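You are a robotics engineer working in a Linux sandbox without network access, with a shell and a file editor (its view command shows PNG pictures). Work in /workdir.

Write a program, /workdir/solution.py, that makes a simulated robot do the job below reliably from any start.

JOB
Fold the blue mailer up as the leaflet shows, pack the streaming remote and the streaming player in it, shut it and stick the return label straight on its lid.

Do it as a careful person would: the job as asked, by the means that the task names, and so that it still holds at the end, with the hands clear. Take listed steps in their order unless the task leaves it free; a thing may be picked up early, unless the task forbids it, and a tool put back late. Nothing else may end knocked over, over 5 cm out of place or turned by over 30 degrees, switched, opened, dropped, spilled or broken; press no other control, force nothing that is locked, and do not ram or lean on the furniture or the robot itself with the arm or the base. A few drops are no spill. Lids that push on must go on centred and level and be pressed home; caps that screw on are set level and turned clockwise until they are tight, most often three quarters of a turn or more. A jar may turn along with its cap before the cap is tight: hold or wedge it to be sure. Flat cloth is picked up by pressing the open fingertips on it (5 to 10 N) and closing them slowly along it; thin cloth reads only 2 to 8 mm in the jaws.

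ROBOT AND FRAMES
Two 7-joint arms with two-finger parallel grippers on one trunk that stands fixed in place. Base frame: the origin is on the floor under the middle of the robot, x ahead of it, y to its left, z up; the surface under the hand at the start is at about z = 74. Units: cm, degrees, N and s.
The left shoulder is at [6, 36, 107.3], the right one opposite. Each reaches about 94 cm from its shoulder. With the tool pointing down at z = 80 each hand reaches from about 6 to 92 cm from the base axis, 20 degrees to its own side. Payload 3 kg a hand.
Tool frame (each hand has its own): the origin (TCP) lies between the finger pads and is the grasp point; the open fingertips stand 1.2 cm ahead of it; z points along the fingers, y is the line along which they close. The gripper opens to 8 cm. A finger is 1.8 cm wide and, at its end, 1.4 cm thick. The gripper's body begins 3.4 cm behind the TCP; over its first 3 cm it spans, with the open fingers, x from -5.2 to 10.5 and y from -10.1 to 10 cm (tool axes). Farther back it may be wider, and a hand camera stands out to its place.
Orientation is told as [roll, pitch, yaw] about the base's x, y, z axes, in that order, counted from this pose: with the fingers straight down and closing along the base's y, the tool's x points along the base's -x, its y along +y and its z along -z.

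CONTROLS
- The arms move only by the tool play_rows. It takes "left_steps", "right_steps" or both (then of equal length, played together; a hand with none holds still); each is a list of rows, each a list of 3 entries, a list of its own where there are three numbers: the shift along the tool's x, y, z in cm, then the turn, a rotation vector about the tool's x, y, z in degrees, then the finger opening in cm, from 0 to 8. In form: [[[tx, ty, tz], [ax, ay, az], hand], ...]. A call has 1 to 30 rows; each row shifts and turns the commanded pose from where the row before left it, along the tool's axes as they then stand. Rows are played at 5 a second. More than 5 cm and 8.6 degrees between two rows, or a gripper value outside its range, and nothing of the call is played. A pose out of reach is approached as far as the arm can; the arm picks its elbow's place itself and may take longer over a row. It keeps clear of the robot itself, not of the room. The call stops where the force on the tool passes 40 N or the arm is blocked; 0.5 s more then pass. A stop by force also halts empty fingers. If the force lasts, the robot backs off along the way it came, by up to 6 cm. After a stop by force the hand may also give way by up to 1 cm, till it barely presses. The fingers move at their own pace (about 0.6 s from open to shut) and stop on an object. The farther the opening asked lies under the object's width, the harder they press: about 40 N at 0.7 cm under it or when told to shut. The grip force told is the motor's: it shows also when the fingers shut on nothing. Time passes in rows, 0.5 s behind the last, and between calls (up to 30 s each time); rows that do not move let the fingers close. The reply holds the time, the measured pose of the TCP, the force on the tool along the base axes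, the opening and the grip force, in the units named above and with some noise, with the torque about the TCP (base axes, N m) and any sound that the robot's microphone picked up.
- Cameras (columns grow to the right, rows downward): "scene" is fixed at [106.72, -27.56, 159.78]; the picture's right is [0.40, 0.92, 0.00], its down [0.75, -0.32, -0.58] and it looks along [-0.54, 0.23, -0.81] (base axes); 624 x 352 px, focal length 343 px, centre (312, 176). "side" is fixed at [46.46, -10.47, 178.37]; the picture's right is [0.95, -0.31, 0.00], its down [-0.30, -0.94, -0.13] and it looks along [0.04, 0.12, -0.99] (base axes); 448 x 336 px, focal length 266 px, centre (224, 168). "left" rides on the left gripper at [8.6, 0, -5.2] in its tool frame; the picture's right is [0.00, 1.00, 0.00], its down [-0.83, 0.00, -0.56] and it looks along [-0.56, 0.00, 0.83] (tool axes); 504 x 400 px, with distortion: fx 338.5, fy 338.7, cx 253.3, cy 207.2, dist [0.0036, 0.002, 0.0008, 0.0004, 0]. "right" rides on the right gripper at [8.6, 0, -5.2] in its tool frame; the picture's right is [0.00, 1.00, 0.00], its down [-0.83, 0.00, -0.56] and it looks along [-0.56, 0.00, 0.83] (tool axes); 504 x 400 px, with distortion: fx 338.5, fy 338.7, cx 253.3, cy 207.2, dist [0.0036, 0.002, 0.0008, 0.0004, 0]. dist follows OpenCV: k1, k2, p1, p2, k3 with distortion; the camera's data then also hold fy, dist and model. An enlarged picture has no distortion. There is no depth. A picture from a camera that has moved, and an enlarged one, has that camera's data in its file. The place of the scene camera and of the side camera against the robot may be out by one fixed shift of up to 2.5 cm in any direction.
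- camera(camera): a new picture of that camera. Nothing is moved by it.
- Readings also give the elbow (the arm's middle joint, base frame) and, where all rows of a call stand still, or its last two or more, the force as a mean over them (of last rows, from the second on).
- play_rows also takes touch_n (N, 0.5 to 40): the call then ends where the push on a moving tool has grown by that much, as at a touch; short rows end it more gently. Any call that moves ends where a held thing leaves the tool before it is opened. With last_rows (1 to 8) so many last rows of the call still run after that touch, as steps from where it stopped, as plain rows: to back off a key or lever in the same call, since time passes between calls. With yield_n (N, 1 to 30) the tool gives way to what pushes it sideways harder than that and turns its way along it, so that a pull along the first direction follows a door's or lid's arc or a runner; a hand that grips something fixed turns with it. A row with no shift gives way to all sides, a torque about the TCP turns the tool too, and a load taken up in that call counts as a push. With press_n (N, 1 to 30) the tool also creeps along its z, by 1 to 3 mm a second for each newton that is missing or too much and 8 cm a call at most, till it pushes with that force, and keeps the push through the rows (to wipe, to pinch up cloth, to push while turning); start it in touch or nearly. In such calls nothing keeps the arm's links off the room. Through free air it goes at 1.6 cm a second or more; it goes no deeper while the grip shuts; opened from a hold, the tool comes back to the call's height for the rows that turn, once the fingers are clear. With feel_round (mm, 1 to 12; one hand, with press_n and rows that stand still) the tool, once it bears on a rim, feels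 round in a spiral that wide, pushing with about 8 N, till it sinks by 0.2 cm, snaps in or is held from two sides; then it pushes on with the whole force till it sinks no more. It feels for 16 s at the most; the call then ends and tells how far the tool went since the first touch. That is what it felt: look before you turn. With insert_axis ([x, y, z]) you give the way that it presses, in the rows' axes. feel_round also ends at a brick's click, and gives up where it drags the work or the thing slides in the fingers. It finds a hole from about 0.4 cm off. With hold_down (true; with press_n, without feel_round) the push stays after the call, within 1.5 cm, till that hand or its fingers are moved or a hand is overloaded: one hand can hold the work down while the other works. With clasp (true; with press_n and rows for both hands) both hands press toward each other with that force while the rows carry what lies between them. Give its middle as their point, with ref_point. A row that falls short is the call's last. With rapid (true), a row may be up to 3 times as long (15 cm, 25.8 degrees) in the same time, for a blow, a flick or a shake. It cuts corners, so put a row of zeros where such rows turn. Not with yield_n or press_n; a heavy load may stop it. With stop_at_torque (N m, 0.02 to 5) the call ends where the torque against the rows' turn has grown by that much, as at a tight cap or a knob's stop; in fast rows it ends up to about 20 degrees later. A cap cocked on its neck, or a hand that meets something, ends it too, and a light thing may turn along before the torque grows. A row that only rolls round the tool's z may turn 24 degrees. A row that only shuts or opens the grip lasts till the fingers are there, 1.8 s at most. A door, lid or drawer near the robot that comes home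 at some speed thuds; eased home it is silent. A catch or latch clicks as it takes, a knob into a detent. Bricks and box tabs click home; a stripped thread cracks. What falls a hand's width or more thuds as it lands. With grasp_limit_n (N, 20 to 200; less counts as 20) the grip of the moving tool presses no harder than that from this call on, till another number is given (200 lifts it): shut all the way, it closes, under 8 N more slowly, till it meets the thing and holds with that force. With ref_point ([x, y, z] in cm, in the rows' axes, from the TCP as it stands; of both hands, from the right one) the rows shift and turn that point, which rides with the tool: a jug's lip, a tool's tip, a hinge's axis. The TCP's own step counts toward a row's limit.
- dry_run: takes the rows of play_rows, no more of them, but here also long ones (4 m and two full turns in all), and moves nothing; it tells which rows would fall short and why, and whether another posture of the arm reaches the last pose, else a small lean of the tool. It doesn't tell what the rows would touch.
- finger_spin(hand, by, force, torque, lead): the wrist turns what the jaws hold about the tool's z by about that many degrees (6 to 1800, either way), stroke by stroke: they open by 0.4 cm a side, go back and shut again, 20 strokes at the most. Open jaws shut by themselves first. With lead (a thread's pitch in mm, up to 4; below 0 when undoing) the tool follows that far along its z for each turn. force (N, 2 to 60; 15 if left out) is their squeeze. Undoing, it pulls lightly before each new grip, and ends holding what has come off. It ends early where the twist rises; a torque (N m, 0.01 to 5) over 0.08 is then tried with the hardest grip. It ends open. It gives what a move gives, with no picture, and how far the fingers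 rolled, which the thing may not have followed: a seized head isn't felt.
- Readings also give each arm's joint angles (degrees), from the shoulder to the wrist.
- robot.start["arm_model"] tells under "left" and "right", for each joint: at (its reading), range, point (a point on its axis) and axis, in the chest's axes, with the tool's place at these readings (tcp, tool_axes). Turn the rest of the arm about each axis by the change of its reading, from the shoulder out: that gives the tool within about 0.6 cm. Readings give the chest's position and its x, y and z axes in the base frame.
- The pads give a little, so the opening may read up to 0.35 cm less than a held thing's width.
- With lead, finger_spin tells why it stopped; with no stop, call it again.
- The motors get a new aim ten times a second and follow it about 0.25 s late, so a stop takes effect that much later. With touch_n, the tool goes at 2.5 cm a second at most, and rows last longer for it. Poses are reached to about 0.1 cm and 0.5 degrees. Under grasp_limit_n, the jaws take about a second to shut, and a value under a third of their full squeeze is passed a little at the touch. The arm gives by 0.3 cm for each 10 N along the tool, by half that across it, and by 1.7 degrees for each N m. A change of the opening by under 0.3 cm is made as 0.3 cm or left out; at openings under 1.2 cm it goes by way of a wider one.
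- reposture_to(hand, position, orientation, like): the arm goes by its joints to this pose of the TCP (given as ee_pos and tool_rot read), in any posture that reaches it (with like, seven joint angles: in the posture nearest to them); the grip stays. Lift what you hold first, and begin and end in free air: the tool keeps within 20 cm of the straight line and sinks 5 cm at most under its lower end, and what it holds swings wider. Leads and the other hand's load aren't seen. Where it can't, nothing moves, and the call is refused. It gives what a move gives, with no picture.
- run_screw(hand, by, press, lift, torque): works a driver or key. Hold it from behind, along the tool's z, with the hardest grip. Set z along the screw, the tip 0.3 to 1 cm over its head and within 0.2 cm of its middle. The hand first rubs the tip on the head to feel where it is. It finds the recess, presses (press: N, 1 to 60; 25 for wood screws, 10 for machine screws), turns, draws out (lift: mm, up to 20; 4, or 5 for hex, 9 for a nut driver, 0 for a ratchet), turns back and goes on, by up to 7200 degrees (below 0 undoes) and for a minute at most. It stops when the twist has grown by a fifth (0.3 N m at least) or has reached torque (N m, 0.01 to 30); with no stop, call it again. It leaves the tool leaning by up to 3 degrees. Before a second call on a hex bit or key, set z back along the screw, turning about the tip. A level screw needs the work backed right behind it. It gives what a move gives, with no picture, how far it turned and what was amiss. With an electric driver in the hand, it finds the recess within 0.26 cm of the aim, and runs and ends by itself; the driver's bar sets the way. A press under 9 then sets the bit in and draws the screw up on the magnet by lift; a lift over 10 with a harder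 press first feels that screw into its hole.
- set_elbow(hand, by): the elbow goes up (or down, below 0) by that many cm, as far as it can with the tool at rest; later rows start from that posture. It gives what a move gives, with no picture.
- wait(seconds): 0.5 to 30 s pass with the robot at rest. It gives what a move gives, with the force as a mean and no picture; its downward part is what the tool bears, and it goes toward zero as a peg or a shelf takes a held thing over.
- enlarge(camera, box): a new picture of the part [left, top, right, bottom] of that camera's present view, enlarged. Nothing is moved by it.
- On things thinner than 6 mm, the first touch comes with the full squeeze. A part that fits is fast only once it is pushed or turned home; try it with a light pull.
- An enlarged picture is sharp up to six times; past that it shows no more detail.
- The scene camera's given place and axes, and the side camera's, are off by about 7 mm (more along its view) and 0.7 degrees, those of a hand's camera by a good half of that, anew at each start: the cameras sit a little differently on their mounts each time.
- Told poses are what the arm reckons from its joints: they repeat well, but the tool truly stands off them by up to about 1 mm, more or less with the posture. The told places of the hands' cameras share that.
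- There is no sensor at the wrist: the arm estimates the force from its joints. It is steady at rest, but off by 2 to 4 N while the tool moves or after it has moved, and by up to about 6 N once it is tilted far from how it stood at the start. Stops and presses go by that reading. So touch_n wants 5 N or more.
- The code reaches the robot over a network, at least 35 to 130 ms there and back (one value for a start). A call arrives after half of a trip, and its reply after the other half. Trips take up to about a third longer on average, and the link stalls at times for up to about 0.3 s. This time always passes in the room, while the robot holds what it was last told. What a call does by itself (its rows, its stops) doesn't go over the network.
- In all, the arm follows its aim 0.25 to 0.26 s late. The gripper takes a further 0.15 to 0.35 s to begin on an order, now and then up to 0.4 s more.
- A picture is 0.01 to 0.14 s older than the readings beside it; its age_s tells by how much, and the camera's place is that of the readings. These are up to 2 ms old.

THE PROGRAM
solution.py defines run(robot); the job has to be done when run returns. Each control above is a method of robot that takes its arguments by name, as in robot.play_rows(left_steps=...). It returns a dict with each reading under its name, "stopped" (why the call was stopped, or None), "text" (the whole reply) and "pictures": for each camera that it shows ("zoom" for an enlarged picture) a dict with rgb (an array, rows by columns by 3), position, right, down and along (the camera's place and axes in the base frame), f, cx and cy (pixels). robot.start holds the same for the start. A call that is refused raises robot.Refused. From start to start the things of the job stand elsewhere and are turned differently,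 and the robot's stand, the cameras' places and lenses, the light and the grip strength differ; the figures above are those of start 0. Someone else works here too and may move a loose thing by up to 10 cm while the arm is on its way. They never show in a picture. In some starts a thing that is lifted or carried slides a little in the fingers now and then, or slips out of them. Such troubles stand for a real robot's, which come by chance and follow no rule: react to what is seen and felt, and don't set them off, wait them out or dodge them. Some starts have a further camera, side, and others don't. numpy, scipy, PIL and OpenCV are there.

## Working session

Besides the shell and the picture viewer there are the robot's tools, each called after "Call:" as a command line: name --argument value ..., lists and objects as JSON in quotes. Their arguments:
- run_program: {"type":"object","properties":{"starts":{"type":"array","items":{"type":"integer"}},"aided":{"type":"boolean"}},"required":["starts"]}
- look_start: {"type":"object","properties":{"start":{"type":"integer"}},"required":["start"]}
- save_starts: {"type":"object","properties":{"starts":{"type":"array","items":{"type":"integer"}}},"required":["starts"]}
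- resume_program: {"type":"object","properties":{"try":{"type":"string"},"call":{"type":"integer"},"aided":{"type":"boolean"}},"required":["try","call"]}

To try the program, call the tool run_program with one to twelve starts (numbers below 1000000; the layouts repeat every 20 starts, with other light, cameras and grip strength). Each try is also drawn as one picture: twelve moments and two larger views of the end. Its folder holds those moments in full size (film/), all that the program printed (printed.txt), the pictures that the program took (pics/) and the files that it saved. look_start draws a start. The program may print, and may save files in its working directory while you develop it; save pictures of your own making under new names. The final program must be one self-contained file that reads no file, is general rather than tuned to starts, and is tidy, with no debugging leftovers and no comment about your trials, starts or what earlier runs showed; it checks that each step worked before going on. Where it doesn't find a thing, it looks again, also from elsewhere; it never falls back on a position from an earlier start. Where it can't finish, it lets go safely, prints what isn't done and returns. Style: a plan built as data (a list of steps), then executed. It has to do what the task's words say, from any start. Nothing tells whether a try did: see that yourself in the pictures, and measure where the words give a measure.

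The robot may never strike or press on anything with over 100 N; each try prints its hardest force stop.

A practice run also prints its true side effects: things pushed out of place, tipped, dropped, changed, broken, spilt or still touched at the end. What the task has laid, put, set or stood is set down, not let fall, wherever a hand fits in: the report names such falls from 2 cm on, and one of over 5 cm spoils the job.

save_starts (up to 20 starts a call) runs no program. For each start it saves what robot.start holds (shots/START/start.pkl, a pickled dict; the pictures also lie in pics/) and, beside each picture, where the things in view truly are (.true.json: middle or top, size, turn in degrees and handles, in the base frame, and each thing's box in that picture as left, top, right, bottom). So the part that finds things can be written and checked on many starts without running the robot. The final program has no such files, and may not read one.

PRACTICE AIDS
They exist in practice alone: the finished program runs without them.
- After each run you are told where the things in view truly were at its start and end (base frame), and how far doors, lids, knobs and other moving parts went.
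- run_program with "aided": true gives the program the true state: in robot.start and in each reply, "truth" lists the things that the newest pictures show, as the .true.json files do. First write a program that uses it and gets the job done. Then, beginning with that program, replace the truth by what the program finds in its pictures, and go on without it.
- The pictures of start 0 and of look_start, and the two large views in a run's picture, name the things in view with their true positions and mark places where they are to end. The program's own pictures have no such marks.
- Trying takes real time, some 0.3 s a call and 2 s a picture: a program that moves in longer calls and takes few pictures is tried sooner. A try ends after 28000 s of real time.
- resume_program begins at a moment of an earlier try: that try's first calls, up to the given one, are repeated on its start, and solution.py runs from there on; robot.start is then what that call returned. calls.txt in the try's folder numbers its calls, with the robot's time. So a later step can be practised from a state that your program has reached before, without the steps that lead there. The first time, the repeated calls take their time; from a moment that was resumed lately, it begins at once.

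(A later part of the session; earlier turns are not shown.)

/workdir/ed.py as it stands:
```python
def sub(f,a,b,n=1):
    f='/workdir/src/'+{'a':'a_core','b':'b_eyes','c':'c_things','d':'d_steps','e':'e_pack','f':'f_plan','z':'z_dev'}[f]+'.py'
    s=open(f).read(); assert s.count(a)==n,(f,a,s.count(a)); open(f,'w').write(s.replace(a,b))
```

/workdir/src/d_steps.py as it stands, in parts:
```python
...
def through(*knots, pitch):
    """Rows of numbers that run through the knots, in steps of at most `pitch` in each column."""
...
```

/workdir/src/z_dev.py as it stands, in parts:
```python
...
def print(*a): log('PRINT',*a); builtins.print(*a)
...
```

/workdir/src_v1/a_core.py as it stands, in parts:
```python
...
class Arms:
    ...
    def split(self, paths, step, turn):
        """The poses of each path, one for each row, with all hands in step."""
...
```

```bash
cd /workdir && grep -n "def raise_side" -A 62 solution.py | cut -d- -f2- | cut -c1-170; grep -n "class Flap" -A 20 solution.py | cut -d- -f2-; grep -n "^HIGH, UPRIGHT" -B8 -A 5 solution.py | cut -d- -f2-; for r in 099_start49 099_start57; do ./lo $r 11 200; done
```

```text
1032:    def raise_side(self, s):
        """Roll the mailer so that the side flap leaves the table, get a pad under it and stand it up."""
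        arms, h, holder = self.arms, HAND[s], HAND[-s]

        def pose(angle, radius, lean, opening):
            c, n = cs(angle)
            place = vec(-0.3, SIDE_FOLD + radius * c + 0.15 * n, 0.15 + radius * n - 0.15 * c)
            return self.on_side(s, *at(place, ori(0, lean, 90), opening, (0, opening / 2, -PAD)))

        arms.clicks = 0
        self.pinch_front(-s, HIGH)
        if not self.is_locked(-s):
            self.lean_front(holder, 80)
        rolled = [turned(arms.pose[holder], self.box.point((0, -SIDE_FOLD * s, 0)), rot(self.box.M[:, 0], s * a)) for a in range(8)]
        arms.move(holder, rolled, rest=1)
        start, out = pose(15, 11.6, 38, 8), 2.5 * s * self.box.M[:, 1]
        knots = (19, 11.3, 38, 8), (45, 10.3, 32, 6), (70, 10, 20, 3.5), (96, 10, 10, 2.5)
        arms.travel(h, shifted(start, out + 3 * Z), self.clear)
        arms.move(h, [shifted(start, out - 0.4 * Z), shifted(start, -0.4 * Z), pose(*knots[0])], step=0.5)
        arms.move(holder, rolled[::-1], rest=1)
        arms.move(h, [pose(*r) for r in through(*knots, pitch=(3, 1, 5, 1))], rest=1)
        arms.move(h, [pose(*r) for r in through(knots[3], knots[2], (40, 11, 25, 7), (40, 17, 25, 7), pitch=(5, 1.5, 5, 1))])
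        self.park(h)
        if not self.is_locked(-s):
            self.lean_front(holder, 90)
        self.unpinch(holder)

    def roll_inner(self, s, meanwhile=lambda n: {}):
        """Stand the side flap up again and roll its inner wall over the ears."""
        arms, h = self.arms, HAND[s]

        def pose(outer, inner, radius, lean):
            (a, b), (c, n), (cos, sin) = cs(outer), cs(outer + inner), cs(lean)
            half = cs(outer + inner / 2)
            top = vec(SIDE_FOLD + 5.91 * a + 0.66 * half[0], 0.15 + 5.91 * b + 0.66 * half[1])
            v, z = top + radius * vec(c, n) + (0.15 + 1.4 * max(0, n * cos + c * sin)) * vec(n, -c)
            opening = 5.2 if inner < 85 else min(5.2, (SIDE_FOLD + 0.15 - v) / cos)
            return self.on_side(s, *at((-1.6, v, z), rot(Y, -8) @ ori(0, lean, 90), opening, (0, -opening / 2, 0)))

        def sweep(*knots):
            return [pose(*r) for r in through(*knots, pitch=(3, 4, 1, 3))]

        def astride(outer):
            c, n = cs(outer)
            place = -1.6, SIDE_FOLD + 4.5 * c + 0.15 * n, 0.15 + 4.5 * n - 0.15 * c
            return self.on_side(s, *at(place, rot(Y, -8) @ ori(0, 38, 90), 8.0, (0, 4, 0)))

        if self.state['top', s] + self.state['inner', s] > 45:          # curled already: the outer finger stands it up
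            rise = [astride(a) for a, in through((max(self.state['outer', s] - 15, 22),), (90,), pitch=3)]
            arms.travel(h, shifted(rise[0], -7 * rise[0][1][:, 2]), self.clear)
            arms.move(h, rise, step=1.0, rest=2)
            over = arms.split({h: pose(90, 100, 3.6, 25)}, 0.3, 2.0)[h]
        else:
            arms.travel(h, shifted(pose(28, 0, 5.5, 28), self.box.M @ vec(0, 2 * s, 5)), self.clear)
            arms.move(h, sweep((28, 0, 5.5, 28), (60, 0, 4.2, 28), (90, 10, 3.8, 28)), rest=2)
            arms.move(h, sweep((90, 10, 3.8, 28), (90, 70, 3.6, 28)), rest=2)
            over = sweep((90, 70, 3.6, 28), (90, 100, 3.6, 25))
        arms.both({h: over, **meanwhile(len(over))}, step=0.6, rest=2)
        arms.move(h, sweep((90, 100, 3.6, 25), (90, 135, 3.6, 15)), rest=2)

    def latch(self, s):
        """Squeeze the double wall and rock the hand, which walks the tabs over the floor into their slots."""
        arms, h = self.arms, HAND[s]
623:class Flap:
    """A flap seen from its hinge: x runs along the hinge, y out along the flat flap."""

    def __init__(self, frame, length, flip=False):
        self.frame, self.length, self.flip = frame, length, flip

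    def touch(self, out, z, lean, up=0.0):
        """The pose with the inward edge of the shut fingertips (or a point `up` their side) at (out, z)."""
        R = rot(X, -lean) @ ori(-90)
        return self.frame.pose(vec(0, out, z) - R @ vec(-FINGER, 0, -up), R @ rot(Z, 180 * self.flip), 0.0)

    def edge(self, angle, lean, up, off=0.0):
        """The pose with the flap's edge, at `angle`, lying `up` the side of the fingers."""
        c, s = cs(angle)
        return self.touch(self.length * c + off, 0.15 + self.length * s, lean, up)

    def arc(self, *knots, pitch=2.5):
        """Poses that push the flap's outer face; each knot is (angle, radius, lean)."""
        rows = [(*cs(angle), radius, lean) for angle, radius, lean in through(*knots, pitch=(pitch, 1, 5))]
        return [self.touch(r * c + 0.15 * s, 0.15 + r * s - 0.15 * c, lean) for c, s, r, lean in rows]

# Places on the mailer are told in its own frame: u toward the lid, v to the left, z up from the table.

FINGER = 0.9        # half a finger's width
PAD = 1.8           # length of a finger's pad
RIM = 6.06          # height of the lid's hinge
DOUBLE = 0.95       # thickness of a locked side wall
LOCKED = {'outer': 90.0, 'top': 80.0, 'inner': 100.0, 'front ear': 90.0, 'back ear': 90.0}
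LEFT_LIMIT = 37     # the hands fold to the right of this y; the things to pack wait beyond it
599:HIGH, UPRIGHT = (6.0, 3.8, 29), (3.1, 3.8, 0)                # holds on the front wall: along, height, lean
CORNER = vec(-2.9, 6.3, 6.35), ori(-44, 30, 134), 6.0        # a fingertip each on the front and the side wall
SIDE_TOP = vec(-3.4, 8.9, 6.6), rot(Y, -15) @ ori(-90, 30, 90), 0.0
ASIDE = vec(-3.9, 8.7, 6.85), ori(-90, 45, 90), 0.0          # on the side wall, clear of the closing lid


== 11 raise the left side wall @311 t706 real1329
   [pinch:781 @312] r:[-4.5 -8.9  8.3] F[0 0 3] g4.98 | (55.10 6.96 -0.6) 
   [pinch:782 @313] r:[-2.6 -9.   4.2] F[1 0 2] g4.98 | (55.10 6.96 -0.6) 
   [pinch:783 @314] r:[-2.6 -8.9  4.2] F[1 0 3] g1.18 | (55.11 7.21 -0.8) 
   [pinch:784 @315] r:[-2.6 -8.9  4.2] F[ 1 -1  2] g0.95 | (55.11 7.21 -0.8) 
   [slide:849 @316] r:[ -2.5 -16.    4.3] F[0 0 2] g0.95 | (54.91 0.16 0.6) B=88
   [unpinch:790 @317] r:[-2.6 -9.   4.3] F[0 0 2] g5.05 | (54.91 0.16 0.6) B=88
   [unpinch:791 @318] r:[-4.8 -8.9  8.7] F[ 1 -1  2] g5.05 | (54.91 0.16 0.6) B=88
   [park:200 @319] r:[-4.8 -8.9 28. ] F[ 1 -1  2] g5.05 | (54.91 0.16 0.6) B=88
  look@323 m0 (54.91 0.21 -0.1) LFE=70 | err (0.01 0.01 -0.1) LFE-5 
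   [pinch:781 @324] r:[-5.6 -8.2  7.9] F[-1 -1 -1] g5.02 | (54.91 0.16 0.6) B=88
   [pinch:782 @325] r:[-5.5 -6.   3.9] F[ 0 -2 -1] g5.02 | (54.91 0.16 0.6) B=88
   [pinch:783 @326] r:[-5.5 -6.   3.9] F[ 0 -1 -1] g1.22 | (54.91 0.16 0.6) B=88
   [pinch:784 @327] r:[-5.5 -6.   3.9] F[ 0 -1 -1] g0.30 | (55.01 0.11 -0.0) B=88
   [pinch_front:800 @328] r:[-5.5 -6.   4. ] F[-1 -1 -2] g0.30 | (54.91 0.11 -0.0) B=88
   [raise_side:1017 @329] r:[-5.5 -6.4  4.4] F[-1 -3 -2] g0.30 | (54.91 0.13 -0.0) tilt7 B=88
   [raise_side:1020 @330] l:[-0.2 18.9  7. ] F[ 1 -1  2] g8.02 | (54.90 0.13 0.0) tilt7 
   [raise_side:1021 @331] l:[-0.2 15.7  4.8] F[ 1 -1  0] g8.02 | (54.90 0.13 0.0) tilt7 
   [raise_side:1022 @332] r:[-5.4 -6.   4.1] F[-1 -1  0] g0.30 | (55.03 0.17 -0.3) LO=13 LT=6 LI=5
   [raise_side:1023 @333] l:[-0.2  7.1  8.5] F[ 2  5 -1] g2.55 | (55.00 0.00 0.0) LO=90 LT=15 LI=9 LFE=90 LBE=90
   [raise_side:1024 @334] l:[-0.3 18.5 10.8] F[ 0 -2  0] g7.03 | (54.92 0.20 0.2) B=88 LO=44
   [park:200 @335] l:[-0.4 18.5 27.8] F[ 1 -2  0] g7.03 | (54.92 0.21 0.3) B=88 LFE=84
   [unpinch:790 @338] r:[-5.5 -6.   4. ] F[-1  0 -1] g4.98 | (54.92 0.18 0.3) B=88 LFE=84
   [unpinch:791 @339] r:[-5.6 -8.4  8.4] F[-1  0 -1] g4.98 | (54.92 0.18 0.3) B=88 LFE=84
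   [park:200 @340] r:[-5.6 -8.4 27.9] F[ 0 -1 -1] g4.98 | (54.92 0.18 0.3) B=88
  look@344 m0 (54.90 0.15 0.0) LO=45 LI=5 | err (-0.03 -0.02 -0.3) LI+4 LFE-9 
== 11 raise the left side wall @335 t772 real1447
   [pinch:781 @336] r:[-4.5 -9.1  8.1] F[-1 -2  0] g4.98 | (52.60 11.08 0.8) B=88
   [pinch:782 @337] r:[-2.6 -8.9  4.2] F[-1 -1  0] g4.98 | (52.60 11.08 0.8) B=88
   [pinch:783 @338] r:[-2.5 -8.9  4.2] F[0 0 0] g1.18 | (52.60 11.08 0.8) B=88
   [pinch:784 @339] r:[-2.5 -8.9  4.2] F[1 0 0] g0.95 | (52.61 11.13 0.6) B=88
   [slide:849 @340] r:[ -3.  -19.8   4.2] F[-1  1 -1] g0.95 | (52.41 0.18 -0.0) B=88
   [unpinch:790 @341] r:[-2.6 -8.9  4.3] F[-1  0  0] g5.05 | (52.41 0.18 -0.0) B=88
   [unpinch:791 @342] r:[-4.7 -8.8  8.8] F[-1  0 -1] g5.05 | (52.41 0.18 -0.0) B=88
   [park:200 @343] r:[-4.7 -8.8 27.9] F[ 0 -1 -1] g5.05 | (52.41 0.18 -0.0) B=88
  look@347 m0 (52.43 0.10 0.2) LFE=71 | err (0.03 -0.10 0.2) 
   [pinch:781 @348] r:[-5.6 -8.1  7.8] F[ 1  0 -1] g5.00 | (52.41 0.18 -0.0) B=88
   [pinch:782 @349] r:[-5.5 -6.   4. ] F[ 1 -1 -1] g5.00 | (52.41 0.18 -0.0) B=88
   [pinch:783 @350] r:[-5.5 -6.   4. ] F[ 0 -1 -1] g1.20 | (52.41 0.18 -0.0) B=88
   [pinch:784 @351] r:[-5.5 -6.   4. ] F[ 0 -1  0] g0.29 | (52.51 0.21 -0.0) B=88
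   [pinch_front:800 @352] r:[-5.5 -6.   4. ] F[ 1 -1 -2] g0.29 | (52.41 0.16 0.6) B=88
   [raise_side:1017 @353] r:[-5.5 -6.4  4.3] F[ 0  0 -1] g0.29 | (52.40 0.18 0.2) tilt7 B=88
   [raise_side:1020 @354] l:[-0.4 18.8  7. ] F[ 0 -1  0] g7.99 | (52.43 0.11 0.3) tilt7 
   [raise_side:1021 @355] l:[-0.3 15.8  4.7] F[ 2 -2 -2] g7.99 | (52.40 0.14 0.6) tilt7 
   [raise_side:1022 @356] r:[-5.5 -6.   4. ] F[ 1 -2  0] g0.29 | (52.40 0.13 0.0) LO=13 LT=6 LI=5
   [raise_side:1023 @357] l:[-0.2  7.   8.7] F[0 1 4] g2.62 | (52.50 0.13 0.0) LO=79 LT=50 LI=7 LFE=88
   [raise_side:1024 @358] l:[-0.3 18.6 10.8] F[ 1  0 -1] g7.00 | (52.42 0.16 0.4) B=88 LO=36 LT=26
   [park:200 @359] l:[-0.3 18.6 27.9] F[ 0 -1 -1] g7.00 | (52.42 0.18 0.3) B=88 LFE=83
   [unpinch:790 @362] r:[-5.5 -6.   3.9] F[1 0 0] g4.98 | (52.41 0.16 0.6) B=88 LFE=83
   [unpinch:791 @363] r:[-5.6 -8.4  8.3] F[ 1 -1 -1] g4.98 | (52.41 0.16 0.6) B=88 LFE=83
   [park:200 @364] r:[-5.5 -8.4 27.9] F[ 1 -1 -2] g4.98 | (52.41 0.16 0.6) B=88
  look@368 m0 (52.37 -0.02 0.3) F=91 LO=48 LI=-5 LFE=71 | err (-0.03 -0.22 0.3) LT-26 LI-6 
```

View /workdir/runs/106_start1509/film.png

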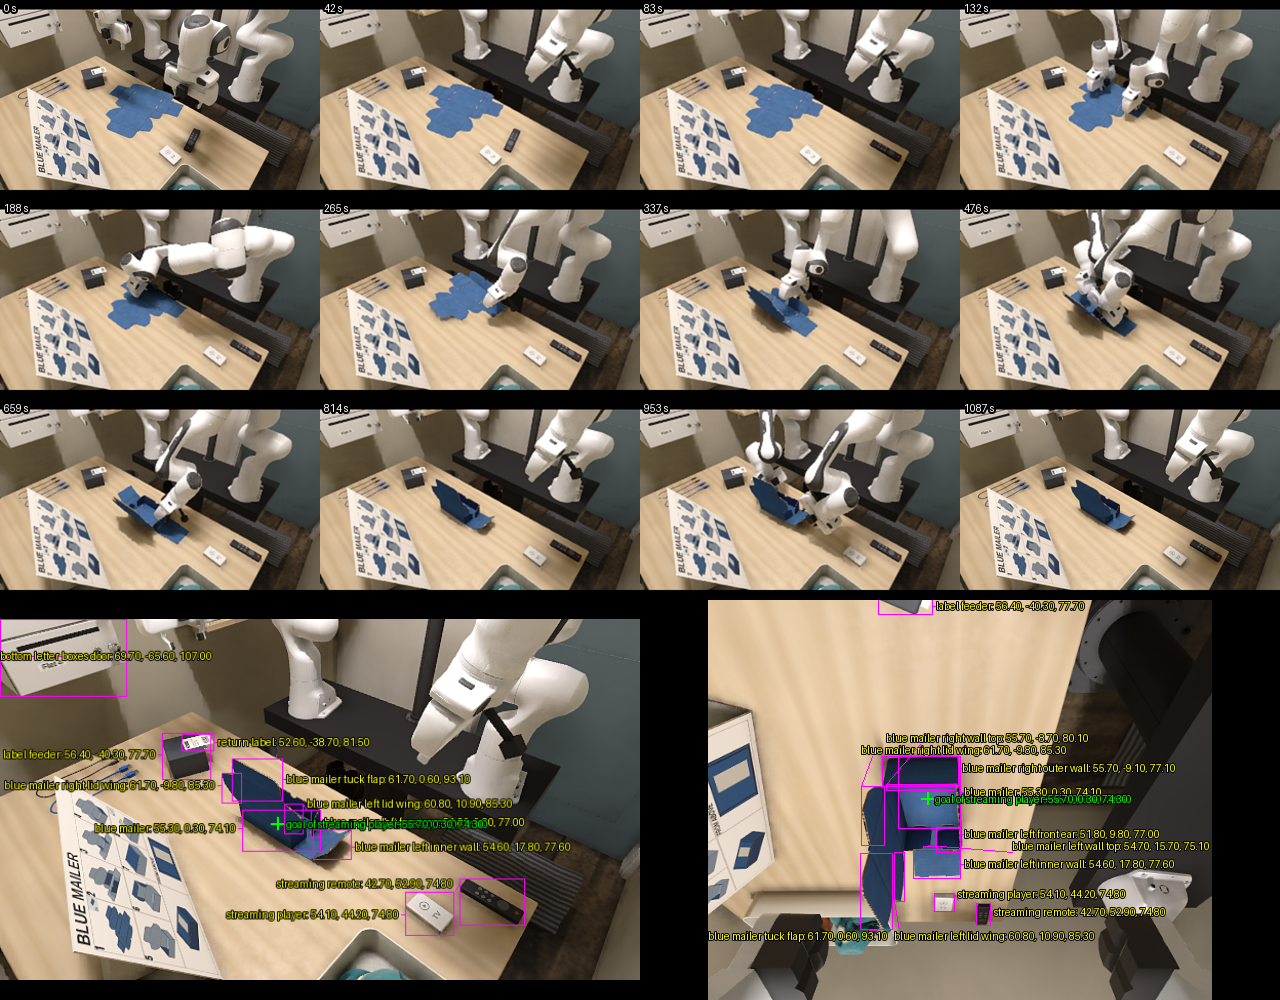

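```bash
cd /workdir && sed -n 990,1031p solution.py; sed -n 1092,1144p solution.py; sed -n 1234,1317p solution.py; python3 - <<'E'
import cv2, numpy as np, glob, os
im=cv2.imread('runs/106_start1509/film/10_953s.png') if os.path.exists('runs/106_start1509/film/10_953s.png') else None
print(glob.glob('v/*leaf*'), glob.glob('*leaf*'))
E
```

```text
    def fold_ears(self, s):
        self.pinch_front(-s, HIGH)
        self.lean_front(HAND[-s], 86)
        self.fold_back_ear(s)
        self.fold_front_ear(s)
        self.park(HAND[s])
        self.unpinch(HAND[-s])

    def fold_back_ear(self, s):
        """Turn the ear in with the rear pad, passing under the lid's wing."""
        arms, h, wall = self.arms, HAND[s], rot(Y, 90 - self.state['back'])

        def pose(angle, radius, yaw, lean, opening, z, tilt):
            c, n = cs(angle)
            edge = -FINGER * np.clip((angle - 90) / 30, 0, 1)
            place = vec(BACK, 9, 0.15) + wall @ vec(0.15 * c - radius * n, radius * c + 0.15 * n, z)
            return self.on_side(s, *at(place, rot(X, -tilt) @ ori(yaw - 90, lean, yaw + 90), opening, (edge, opening / 2, 0)))

        knots = ((-22, 4.4, 0, 25, 8, 1.4, 0), (0, 3.9, 0, 25, 8, 1.2, 0), (25, 4, 32, 20, 8, 1.2, 0), (50, 4, 60, 9, 6.5, 1.3, 0),
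                 (75, 4, 78, 7, 3.5, 1.8, 10), (100, 4, 85, 7, 2, 2.3, 22), (122, 3.9, 88, 7, 1.8, 2.5, 26), (170, 3.9, 90, 7, 1.8, 2.5, 26))
        back = knots[-1], knots[-2], (85, 4, 85, 7, 3, 3, 20), (80, 4, 85, 7, 3, 7.5, 15)
        start, out = pose(*knots[0]), s * self.box.M[:, 1]
        arms.travel(h, shifted(start, 3.5 * out + 5 * Z), self.clear)
        arms.move(h, [shifted(start, 2 * out), start], step=1.0)
        arms.move(h, [pose(*r) for r in through(*knots, pitch=(5, 1, 6, 5, 1, 1, 4))], rest=1)
        arms.move(h, [pose(*r) for r in through(*back, pitch=(8, 1, 6, 5, 1, 1, 4))])

    def fold_front_ear(self, s):
        """Turn the ear in with the shut fingers."""
        arms, h, wall = self.arms, HAND[s], rot(Y, self.held - 90)

        def pose(angle, z):
            c, n = cs(angle)
            off = 0.15 + 1.4 * abs(c) + FINGER * abs(n)
            place = vec(FRONT, 9, 0.15) + wall @ vec(3.5 * n - off * c, 3.5 * c + off * n, z)
            return self.on_side(s, place, ori(-90, 12, 90), 0.0)

        arms.travel(h, pose(-75, 8), self.clear)
        arms.move(h, pose(-75, 2.2), step=1.0)
        arms.move(h, [pose(*r) for r in through((-75, 2.2), (145, 2.2), pitch=(5, 1))], rest=1)
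        arms.move(h, [pose(*r) for r in through((145, 2.2), (70, 2.2), (50, 4), (50, 8), pitch=(8, 1))])

    def latch(self, s):
        """Squeeze the double wall and rock the hand, which walks the tabs over the floor into their slots."""
        arms, h = self.arms, HAND[s]

        def pose(z, gap, lean, opening=None):
            tip, R, _ = at((-1.6, SIDE_FOLD + 0.15, z), rot(Y, -8) @ ori(0, lean, 90), gap, (0, gap / 2, 0))
            return self.on_side(s, tip, R, gap if opening is None else opening)

        arms.move(h, [pose(3.4, 4, 6)] + [pose(1.9, gap, 0) for gap in (4, 3.4, 2.8, 2.2)], step=0.4)
        for lean in (0, 6, 12, 16, 8) + (0, 6, 13, 6) * 10:
            width = min(arms.width(h), 2.4)
            arms.move(h, pose(1.9, max(width - 0.35, DOUBLE), lean, max(width - 0.8, 0)), turn=2, rest=2)
            if lean == 0 and arms.width(h) < DOUBLE + 0.08:
                if arms.clicks < 2:
                    arms.play({h: pose(1.4, DOUBLE, -4, 0)}, step=0.1, rest=2, touch_n=20)
                    arms.move(h, pose(1.9, DOUBLE, 0, 0), step=0.2, rest=1)
                if self.clicked_home(s):
                    return
        arms.move(h, [pose(1.9, gap, 0) for gap in range(2, 9)] + [pose(5, 8, 10), pose(9, 8, 10)], step=0.6)
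        raise Trouble('the tabs have not clicked home')

    def clicked_home(self, s):
        """Whether both tabs of the side being worked were heard; if so, its creases count as fast from now on."""
        if self.arms.clicks >= 2:
            self.locked.update({(name, s): angle for name, angle in LOCKED.items()})
            if self.is_locked(-s):
                self.locked.update(front=90.0, back=90.0)
        return self.is_locked(s)

    def lock_right(self):
        """The left hand holds the back wall upright by the tuck flap, while the right one locks its side."""
        if self.clicked_home(-1):
            return
        self.pinch_tuck(1, (5.4, 3.0, 25))
        lid = float(np.clip(self.state['lid'] - 6, 0, 17))              # a lid that is bent forward has to be led farther
        self.roll_inner(-1, lambda n: {'left': self.bend_lid(1, (93, 16, 7), n)})
        self.arms.move('left', self.bend_lid(1, (90, lid, 3)), rest=1)
        self.latch(-1)
        self.arms.move('left', self.bend_lid(1, (90, -26, 10)), rest=1)
        self.unpinch('left')
        self.park('left')
        self.unpinch('right', 3.5, 6)

    def lock_left(self):
        if self.clicked_home(1):
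            return
        self.hold_rim(-1, SIDE_TOP, 15)
        self.roll_inner(1)
        self.latch(1)
        self.let_up('right')
        self.park('right')
        self.unpinch('left', 3.5, 6)

    def hover(self, slab, R=None):
        """Go over a thing with the left hand, turned to take it or as R has it, until a close look finds it there."""
        for _ in range(4):
            place = self.place.get(slab) or self.find('left', slab, vec(self.edge + 22, 32, TABLE), 32)
            turn = ori(wrap(place.yaw, -90, 180)) if R is None else R
            self.arms.travel('left', (place.o + 15 * Z, turn, 8.0), self.clear)
            seen = self.place[slab] = self.spot(self.view('left'), slab, place.o, 14)
            if seen and np.linalg.norm(seen.o - place.o) < 2:
                return seen
        raise Trouble(slab.name + ' does not stay where it was seen')

    def pick(self, slab):
        """Take a thing across its width and lift it a little."""
        arms, h, place = self.arms, 'left', self.hover(slab)
        self.place[slab] = None
        pose = place.o + 0.6 * Z, ori(wrap(place.yaw, -90, 180)), min(slab.width + 2.6, 8)
        arms.travel(h, shifted(pose, 2.5 * Z), TABLE)
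        arms.settle(h, pose, step=0.4, touch_n=12)
        arms.move(h, [pose[:2] + (slab.width + g,) for g in (2, 1.4, 0.8, 0.4)])
        arms.grip(h, slab.width - 1.2)
        self.carry(slab, shifted(arms.pose[h], 1.9 * Z), step=0.5)

    def carry(self, slab, path, **options):
        """Move with a thing in the fingers. Where the way is barred, it is set down on whatever lies below."""
        arms, h = self.arms, 'left'
        stopped = arms.play({h: path}, rest=1, **options)
        held = abs(arms.width(h) - slab.width + 0.15) < 0.45
        if held and stopped:
            arms.play({h: shifted(arms.pose[h], (TABLE + 0.6 - arms.pose[h][0][2]) * Z)}, step=0.3, touch_n=7)
        if stopped or not held:
            raise Trouble(stopped or slab.name + ' is not in the fingers')

    def release(self, slab):
        self.arms.move('left', [self.arms.pose['left'][:2] + (slab.width + g,) for g in (0, 0.6)], rest=3)

    def check_aside(self, slab, goal):
        self.let_up('left')
        self.place[slab] = Frame(goal, 90)
        if np.linalg.norm(self.hover(slab).o - goal) > 3:
            raise Trouble(slab.name + ' is not out of the way')

    def set_remote_aside(self):
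        goal = vec(max(self.edge + 7, 37.5), min(LEFT_LIMIT + 16, self.end - 7.5), TABLE)
        self.pick(REMOTE)
        self.carry(REMOTE, (goal + 2.5 * Z, ori(-90), REMOTE.width - 1.2), step=1.2, turn=5)
        self.arms.move('left', shifted(self.arms.pose['left'], -1.9 * Z), step=0.3, rest=1)
        self.release(REMOTE)
        self.check_aside(REMOTE, goal)

    def draw_player_aside(self):
        """A fingertip on its top draws the player near and then to the left, which needs less room than a grip."""
        arms, h, goal = self.arms, 'left', vec(self.edge + 18.5, LEFT_LIMIT + 7, TABLE)
        start = self.hover(PLAYER, ori(55)).o
        near = vec(goal[0], np.clip(start[1], LEFT_LIMIT - 7, goal[1]), TABLE)
        poses = [(p + (PLAYER.height - 0.25) * Z, ori(55), 0.0) for p in (start, near, goal)]
        arms.travel(h, shifted(poses[0], 1.5 * Z), TABLE)
        arms.move(h, poses[0], step=0.2, rest=1)
        arms.move(h, poses[1:], step=0.5, rest=1)
        self.check_aside(PLAYER, goal)

    def pack(self, slab, level):
        """Lay a thing in the box, with its underside at `level`."""
        arms, h = self.arms, 'left'

        def pose(u, z, opening=slab.width - 1.2):
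            return self.box.pose(vec(u, 0.5, z), ori(-90), opening)

        def inside():
            return self.spot(self.view_from(h, self.box.o, ori(0, 28, 0), 30), slab, self.box.o + level * Z, 4.5)

        if not self.place[slab] and inside():
            return
        self.pick(slab)
        beside = vec(np.clip(arms.pose[h][0][0], 43, self.state['x'] - 3.5), self.state['y'] + 21, TABLE + 2.5), *pose(0, 0)[1:]
        self.carry(slab, beside, step=1.5, turn=5)
        self.carry(slab, [shifted(beside, 6.2 * Z), pose(-3.5, 8.7)], step=1.5)
        self.carry(slab, [pose(0, 8.2), pose(0, level + 1.6)], step=0.6)
        arms.move(h, pose(0, level + 0.5), step=0.2, rest=1)
        self.release(slab)
        arms.settle(h, [pose(0, 7.5, slab.width + 0.6), pose(-2.5, 9, slab.width + 0.6)], step=0.8)
        if not inside():
            raise Trouble(slab.name + ' is not in the box')

    def take_label(self):
[] []
```

```bash
cd /workdir && for r in 099_start57; do ./lo $r 7 170 | tail -12 ; ./lo $r 9 170 | tail -14; ./lo $r 10 170; done; for d in runs/099_*; do awk '/^== /{k=$2} k==11 && /raise_side:1023/{sub(/.*\) /,""); print}' $d/loud.txt; done
```

```text
   [fold_back_ear:986 @226] l:[4.9 8.4 9. ] F[ 0 -1 -1] g3.02 | (53.70 0.10 1.2) F=86 B=58 LBE=87 RFE=-16
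   [fold_front_ear:998 @227] l:[ 4.9  8.5 24.8] F[ 1 -1 -2] g3.02 | (53.71 0.11 1.1) F=86 B=58 RFE=-16
   [fold_front_ear:998 @228] l:[-9.8  8.5  7.8] F[ 1  0 -1] g0.00 | (53.70 0.06 1.3) F=86 B=59 LBE=87 RFE=-16
   [fold_front_ear:999 @229] l:[-9.2  8.4  2. ] F[1 0 0] g0.00 | (53.70 0.10 1.2) F=86 LBE=87 RFE=-16
   [fold_front_ear:1000 @230] l:[-2.9 11.7  2.5] F[-1  0  0] g0.00 | (53.83 -0.02 0.4) F=85 LFE=65 LBE=87 RFE=-16
   [fold_front_ear:1000 @231] l:[-1.9  7.1  2.6] F[2 0 1] g0.00 | (53.68 0.10 1.4) F=86 B=59 LFE=141 LBE=87 RFE=-16
   [fold_front_ear:1001 @232] l:[-4.3 12.4  8.2] F[ 1  1 -1] g0.00 | (53.70 0.10 1.2) F=86 LFE=73 LBE=87 RFE=-16
   [park:200 @233] l:[-4.4 12.6 26.8] F[1 2 0] g0.00 | (53.71 0.11 1.1) F=86 B=59 LFE=73 LBE=87 RFE=-16
   [unpinch:790 @236] r:[-5.7 -6.   3.9] F[ 0  0 -1] g4.98 | (53.71 0.11 1.1) F=86 B=60 LFE=73 LBE=87 RFE=-16
   [unpinch:791 @237] r:[-6.  -8.4  8.3] F[ 1 -1  0] g4.98 | (53.71 0.11 1.1) F=86 B=60 LFE=73 LBE=87 RFE=-16
   [park:200 @238] r:[-6.1 -8.4 26.8] F[ 0 -1  0] g4.98 | (53.71 0.11 1.1) F=86 B=60 RFE=-16
  look@242 m0 (53.70 0.00 1.4) F=86 B=58 LFE=74 LBE=86 RFE=-16 | err (0.00 -0.10 0.4) 
   [pinch_front:800 @287] l:[-5.6  6.   4. ] F[ 0 -2 -2] g0.29 | (52.50 11.07 0.6) F=86 B=59
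   [lean_front:804 @288] l:[-6.   6.   3.9] F[0 1 0] g0.29 | (52.50 11.04 0.6) F=80 B=59
   [raise_side:1017 @289] l:[-6.1  6.5  4.3] F[ 1 -2 -2] g0.29 | (52.50 11.12 0.6) tilt7 F=80 B=59 LO=7
   [raise_side:1020 @290] r:[ -0.3 -18.9   7. ] F[1 0 0] g7.99 | (52.50 11.16 0.6) tilt7 F=80 LO=6
   [raise_side:1021 @291] r:[ -0.2 -15.8   4.7] F[ 1 -1 -1] g7.99 | (52.50 11.16 0.6) tilt7 F=80 LO=6
   [raise_side:1022 @292] l:[-6.1  5.9  3.9] F[ 0 -2 -1] g0.29 | (52.53 11.05 0.9) F=80 RO=14 RT=6 RI=5
   [raise_side:1023 @293] r:[-0.3 -6.9  8.5] F[ 0 -3  0] g2.56 | (52.53 11.17 0.9) F=80 RO=93 RT=11 RI=8 RFE=109 RBE=96
   [raise_side:1024 @294] r:[ -0.3 -18.5  10.9] F[0 0 0] g7.06 | (52.50 11.04 0.6) F=80 RO=46
   [park:200 @295] r:[ -0.3 -18.5  25.7] F[ 0 -1 -1] g7.06 | (52.51 10.99 0.8) F=80 B=59
   [lean_front:804 @298] l:[-5.4  6.   3.9] F[ 0 -1 -1] g0.29 | (52.50 11.07 0.6) B=59 RFE=85
   [unpinch:790 @299] l:[-5.4  6.   3.9] F[ 1 -1 -1] g4.98 | (52.50 11.07 0.6) B=59 RFE=82
   [unpinch:791 @300] l:[-5.5  8.4  8.3] F[-1 -1 -2] g4.98 | (52.50 11.07 0.6) B=59 RFE=82
   [park:200 @301] l:[-5.5  8.4 25.8] F[ 2  0 -1] g4.98 | (52.50 11.07 0.6) B=59 RFE=82
  look@305 m0 (52.55 11.01 0.8) B=59 LFE=68 RO=41 RI=7 RFE=84 RBE=90 | err (0.05 -0.09 -0.2) LFE-5 
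== 10 roll the right inner wall in and lock it @305 t695 real1282
   [pinch:781 @306] l:[15.4  7.2 20.8] F[ 2 -1  1] g7.99 | (52.50 11.07 0.5) B=59
   [pinch:782 @307] l:[13.8  5.4 17.6] F[ 1 -2 -1] g7.99 | (52.50 11.07 0.6) B=59
   [pinch:783 @308] l:[13.8  5.4 17.5] F[ 1 -1 -1] g1.19 | (52.50 11.07 0.6) B=59
   [pinch:784 @309] l:[13.8  5.4 17.5] F[ 1  0 -1] g0.28 | (52.50 11.02 1.2) F=86 B=59
   [roll_inner:1056 @310] r:[ -1.6 -25.    8.4] F[ 0 -2 -1] g5.22 | (52.71 11.01 1.1) B=60 RO=43 RFE=82
   [roll_inner:1057 @311] r:[ -1.5 -12.2   9.5] F[ 1 -2 -1] g5.19 | (52.51 11.18 0.6) tilt2 F=84 RO=90 RT=5 RFE=90 RBE=90
   [roll_inner:1058 @312] r:[-1.5 -7.9  6.7] F[ 0 -2  1] g5.22 | (52.61 11.41 -0.0) F=83 B=60 RO=92 RT=52 RI=12 RFE=103 RBE=97
   [roll_inner:1060 @313] l:[ 0.4  5.4 18.7] F[3 1 0] g0.28 r:[-1.5 -7.4  5. ] F[-2  0  1] g4.82 | (52.51 11.03 1.7) F=83 B=91 lid=18 tuck=7 RO=90 RT=85 RI=11 RFE=90 RBE=
   [roll_inner:1061 @314] r:[-1.5 -7.8  3.6] F[2 0 2] g3.40 | (52.60 11.13 1.4) F=84 B=91 lid=19 tuck=6 RO=90 RT=92 RI=41 RFE=90 RBE=90
   [lock_right:1099 @315] l:[ 4.8  5.4 19.6] F[ 1 -2 -2] g0.28 | (52.50 11.13 1.4) F=85 B=85 RO=90 RT=95 RI=40 RFE=90 RBE=90
   [latch:1071 @316] r:[-1.6 -8.4  1.9] F[0 0 1] g2.39 | (52.61 11.01 1.1) F=86 B=85 RO=89 RT=94 RI=67 RFE=89 RBE=89
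   [latch:1074 @317] r:[-1.6 -8.4  1.9] F[ 1 -1  2] g1.93 | (52.51 11.21 1.1) F=86 B=86 RO=90 RT=80 RI=87 RFE=90 RBE=90
   [latch:1074 @318] r:[-1.6 -8.7  2. ] F[0 1 3] g1.25 | (52.50 11.26 1.4) tilt1 F=86 B=86 RO=90 RT=70 RI=106 RFE=89 RBE=89
   [latch:1074 @319] r:[-1.7 -8.8  2. ] F[0 5 3] g1.16 | (52.31 11.11 2.3) tilt1 F=86 B=86 RO=90 RT=69 RI=111 RFE=90 RBE=90
   [latch:1074 @320] r:[-1.8 -8.9  2. ] F[-1  4  1] g1.30 | (52.27 10.98 2.1) F=86 B=85 RO=90 RT=67 RI=113 RFE=90 RBE=90
   [latch:1074 @321] r:[-1.7 -8.9  1.9] F[0 4 1] g1.06 | (52.41 11.03 1.7) tilt1 F=86 B=85 RO=90 RT=79 RI=101 RFE=89 RBE=89
  >>@322 latch:1074 heard: click, click
   [latch:1074 @322] r:[-1.6 -8.9  1.9] F[0 1 2] g0.94 | (52.61 11.11 1.1) B=87 RO=90 RT=83 RI=98 RFE=90 RBE=90
   [lock_right:1101 @323] l:[10.8  5.4 18.6] F[-1 -2  4] g0.28 | (52.70 11.11 0.8) B=84 lid=-16 tuck=5 RO=90 RT=83 RI=98 RFE=90 RBE=90
   [unpinch:790 @324] l:[10.8  5.5 18.6] F[ 0 -1  0] g5.03 | (52.60 11.11 0.8) B=85 lid=-6 RO=90 RT=83 RI=98 RFE=90 RBE=90
   [unpinch:791 @325] l:[12.1  7.5 22.7] F[ 2  0 -1] g5.03 | (52.60 11.11 0.8) B=87 lid=-1 RO=90 RT=83 RI=98 RFE=90 RBE=90
   [park:200 @326] l:[12.1  7.5 27.7] F[ 2 -1 -1] g5.03 | (52.61 11.11 1.1) B=87 lid=-1 RO=90 RT=83 RI=98 RFE=90 RBE=90
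   [unpinch:790 @329] r:[-1.6 -9.   1.9] F[-1  0  0] g3.53 | (52.60 11.08 0.8) B=88 lid=-1 RO=90 RT=83 RI=97 RFE=90 RBE=90
   [unpinch:791 @330] r:[-2.5 -9.   7.8] F[-1  1  0] g3.53 | (52.60 11.08 0.8) B=88 lid=-1 RO=90 RT=83 RI=97 RFE=90 RBE=90
   [park:200 @331] r:[-2.5 -9.  27.8] F[ 0  0 -1] g3.53 | (52.60 11.08 0.8) B=88 lid=-1 RO=90 RT=83 RI=97 RFE=90 RBE=90
  look@335 m0 (52.58 11.00 1.0) F=89 B=86 lid=-0 LFE=72 RO=90 RT=80 RI=100 RFE=90 RBE=90 | err (-0.02 -0.10 0.0) 
F=90 LO=90 LT=28 LI=5 LFE=90 LBE=90
LO=90 LT=24 LI=4 LFE=90 LBE=90
LO=90 LT=20 LI=10 LFE=90 LBE=90
LO=90 LT=26 LI=5 LFE=90 LBE=90
LO=90 LT=26 LI=5 LFE=90 LBE=90
LO=90 LT=15 LI=9 LFE=90 LBE=90
LO=90 LT=15 LI=10 LFE=90 LBE=95
LO=90 LT=26 LI=5 LFE=90 LBE=90
LO=90 LT=18 LI=10 LFE=90 LBE=90
LO=79 LT=50 LI=7 LFE=88
F=90 LO=73 LT=59 LI=9 LFE=88
```

```bash
cd /workdir && python3 - <<'E'
import cv2, numpy as np, glob, os
def cams(run):
    L=[l.split() for l in open(f'runs/{run}/calls.txt')]
    C=[(int(l[0]),float(l[1])) for l in L if l[-1]=='camera']
    fs=sorted(glob.glob(f'runs/{run}/pics/*.png'),key=lambda f:int(os.path.basename(f).split('_')[0]))[-len(C):]
    return list(zip(C,fs))
c=cams('106_start1816')
print([(n,round(t),os.path.basename(f)[4]) for (n,t),f in c if 250<t<640])
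sel=[x for x in c if 330<x[0][1]<600 and 'right' in x[1]][:12]
ims=[]
for (n,t),f in sel:
    im=cv2.resize(cv2.imread(f),(315,250)); cv2.putText(im,f'{n} {t:.0f}s',(4,20),0,0.6,(0,0,255),2); ims.append(im)
while len(ims)%4: ims.append(np.zeros_like(ims[0]))
cv2.imwrite('v/a.png',np.vstack([np.hstack(ims[i:i+4]) for i in range(0,len(ims),4)]))
E
```

```text
[(128, 256, 'r'), (133, 265, 'l'), (134, 265, 'r'), (139, 276, 'r'), (154, 320, 'l'), (155, 320, 'r'), (167, 351, 'l'), (168, 351, 'r'), (186, 402, 'l'), (187, 402, 'r'), (189, 410, 'l'), (193, 418, 'r'), (196, 422, 'l'), (197, 422, 'r'), (199, 434, 'l'), (203, 442, 'r'), (206, 447, 'l'), (207, 447, 'r'), (209, 459, 'l'), (213, 467, 'r'), (216, 472, 'l'), (217, 472, 'r'), (229, 503, 'l'), (230, 503, 'r'), (248, 551, 'l'), (249, 551, 'r'), (275, 623, 'l'), (276, 623, 'r')]
```

View /workdir/v/a.png

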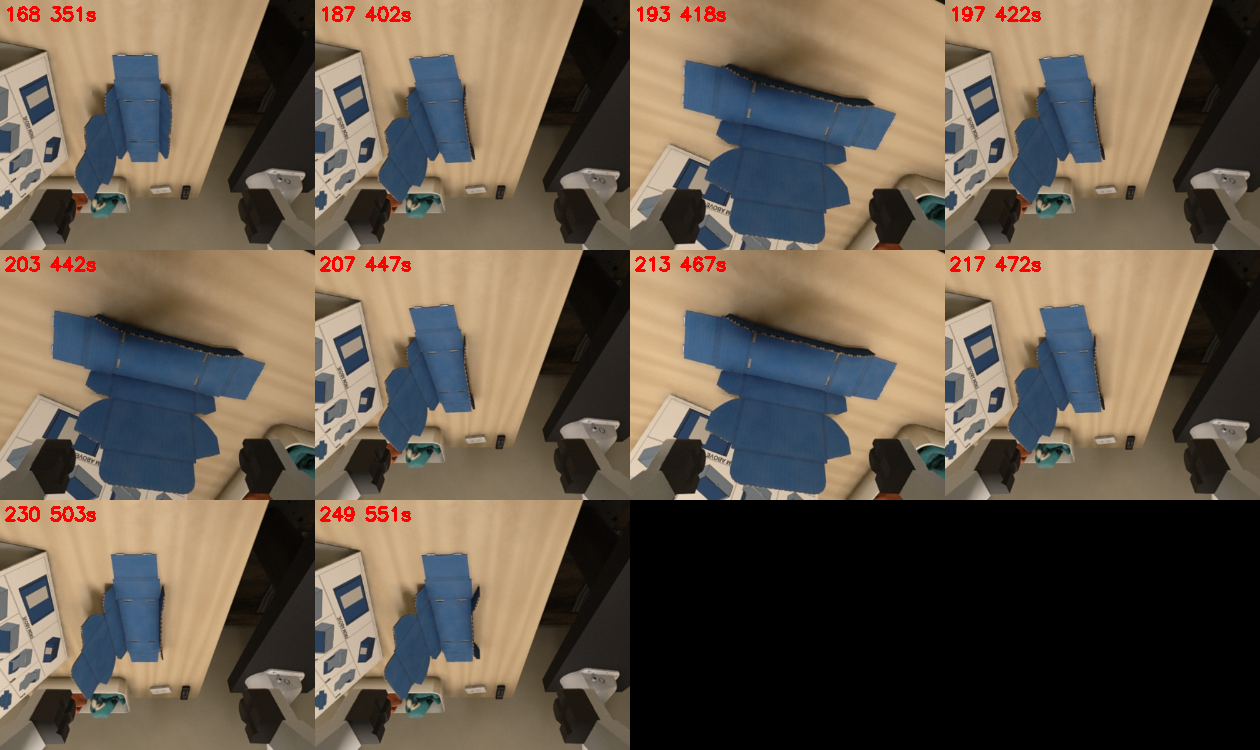

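```bash
cd /workdir && python3 - <<'E'
from ed import sub
sub('d','''        """Turn the ear in with the shut fingers."""''','''        """Turn the ear far in with the shut fingers: one that springs back over the side crease wedges the side wall."""''')
sub('d',"through((-75, 2.2), (145, 2.2), pitch=(5, 1))","through((-75, 2.2), (168, 2.2), pitch=(5, 1))")
sub('d',"through((145, 2.2), (70, 2.2), (50, 4), (50, 8), pitch=(8, 1))","through((168, 2.2), (80, 2.2), (60, 4), (60, 8), pitch=(8, 1))")
sub('f',"('front ear', s): (76, 50, 130)","('front ear', s): (85, 62, 130)")
E
./mk last=12
```

```text
(no output)
```

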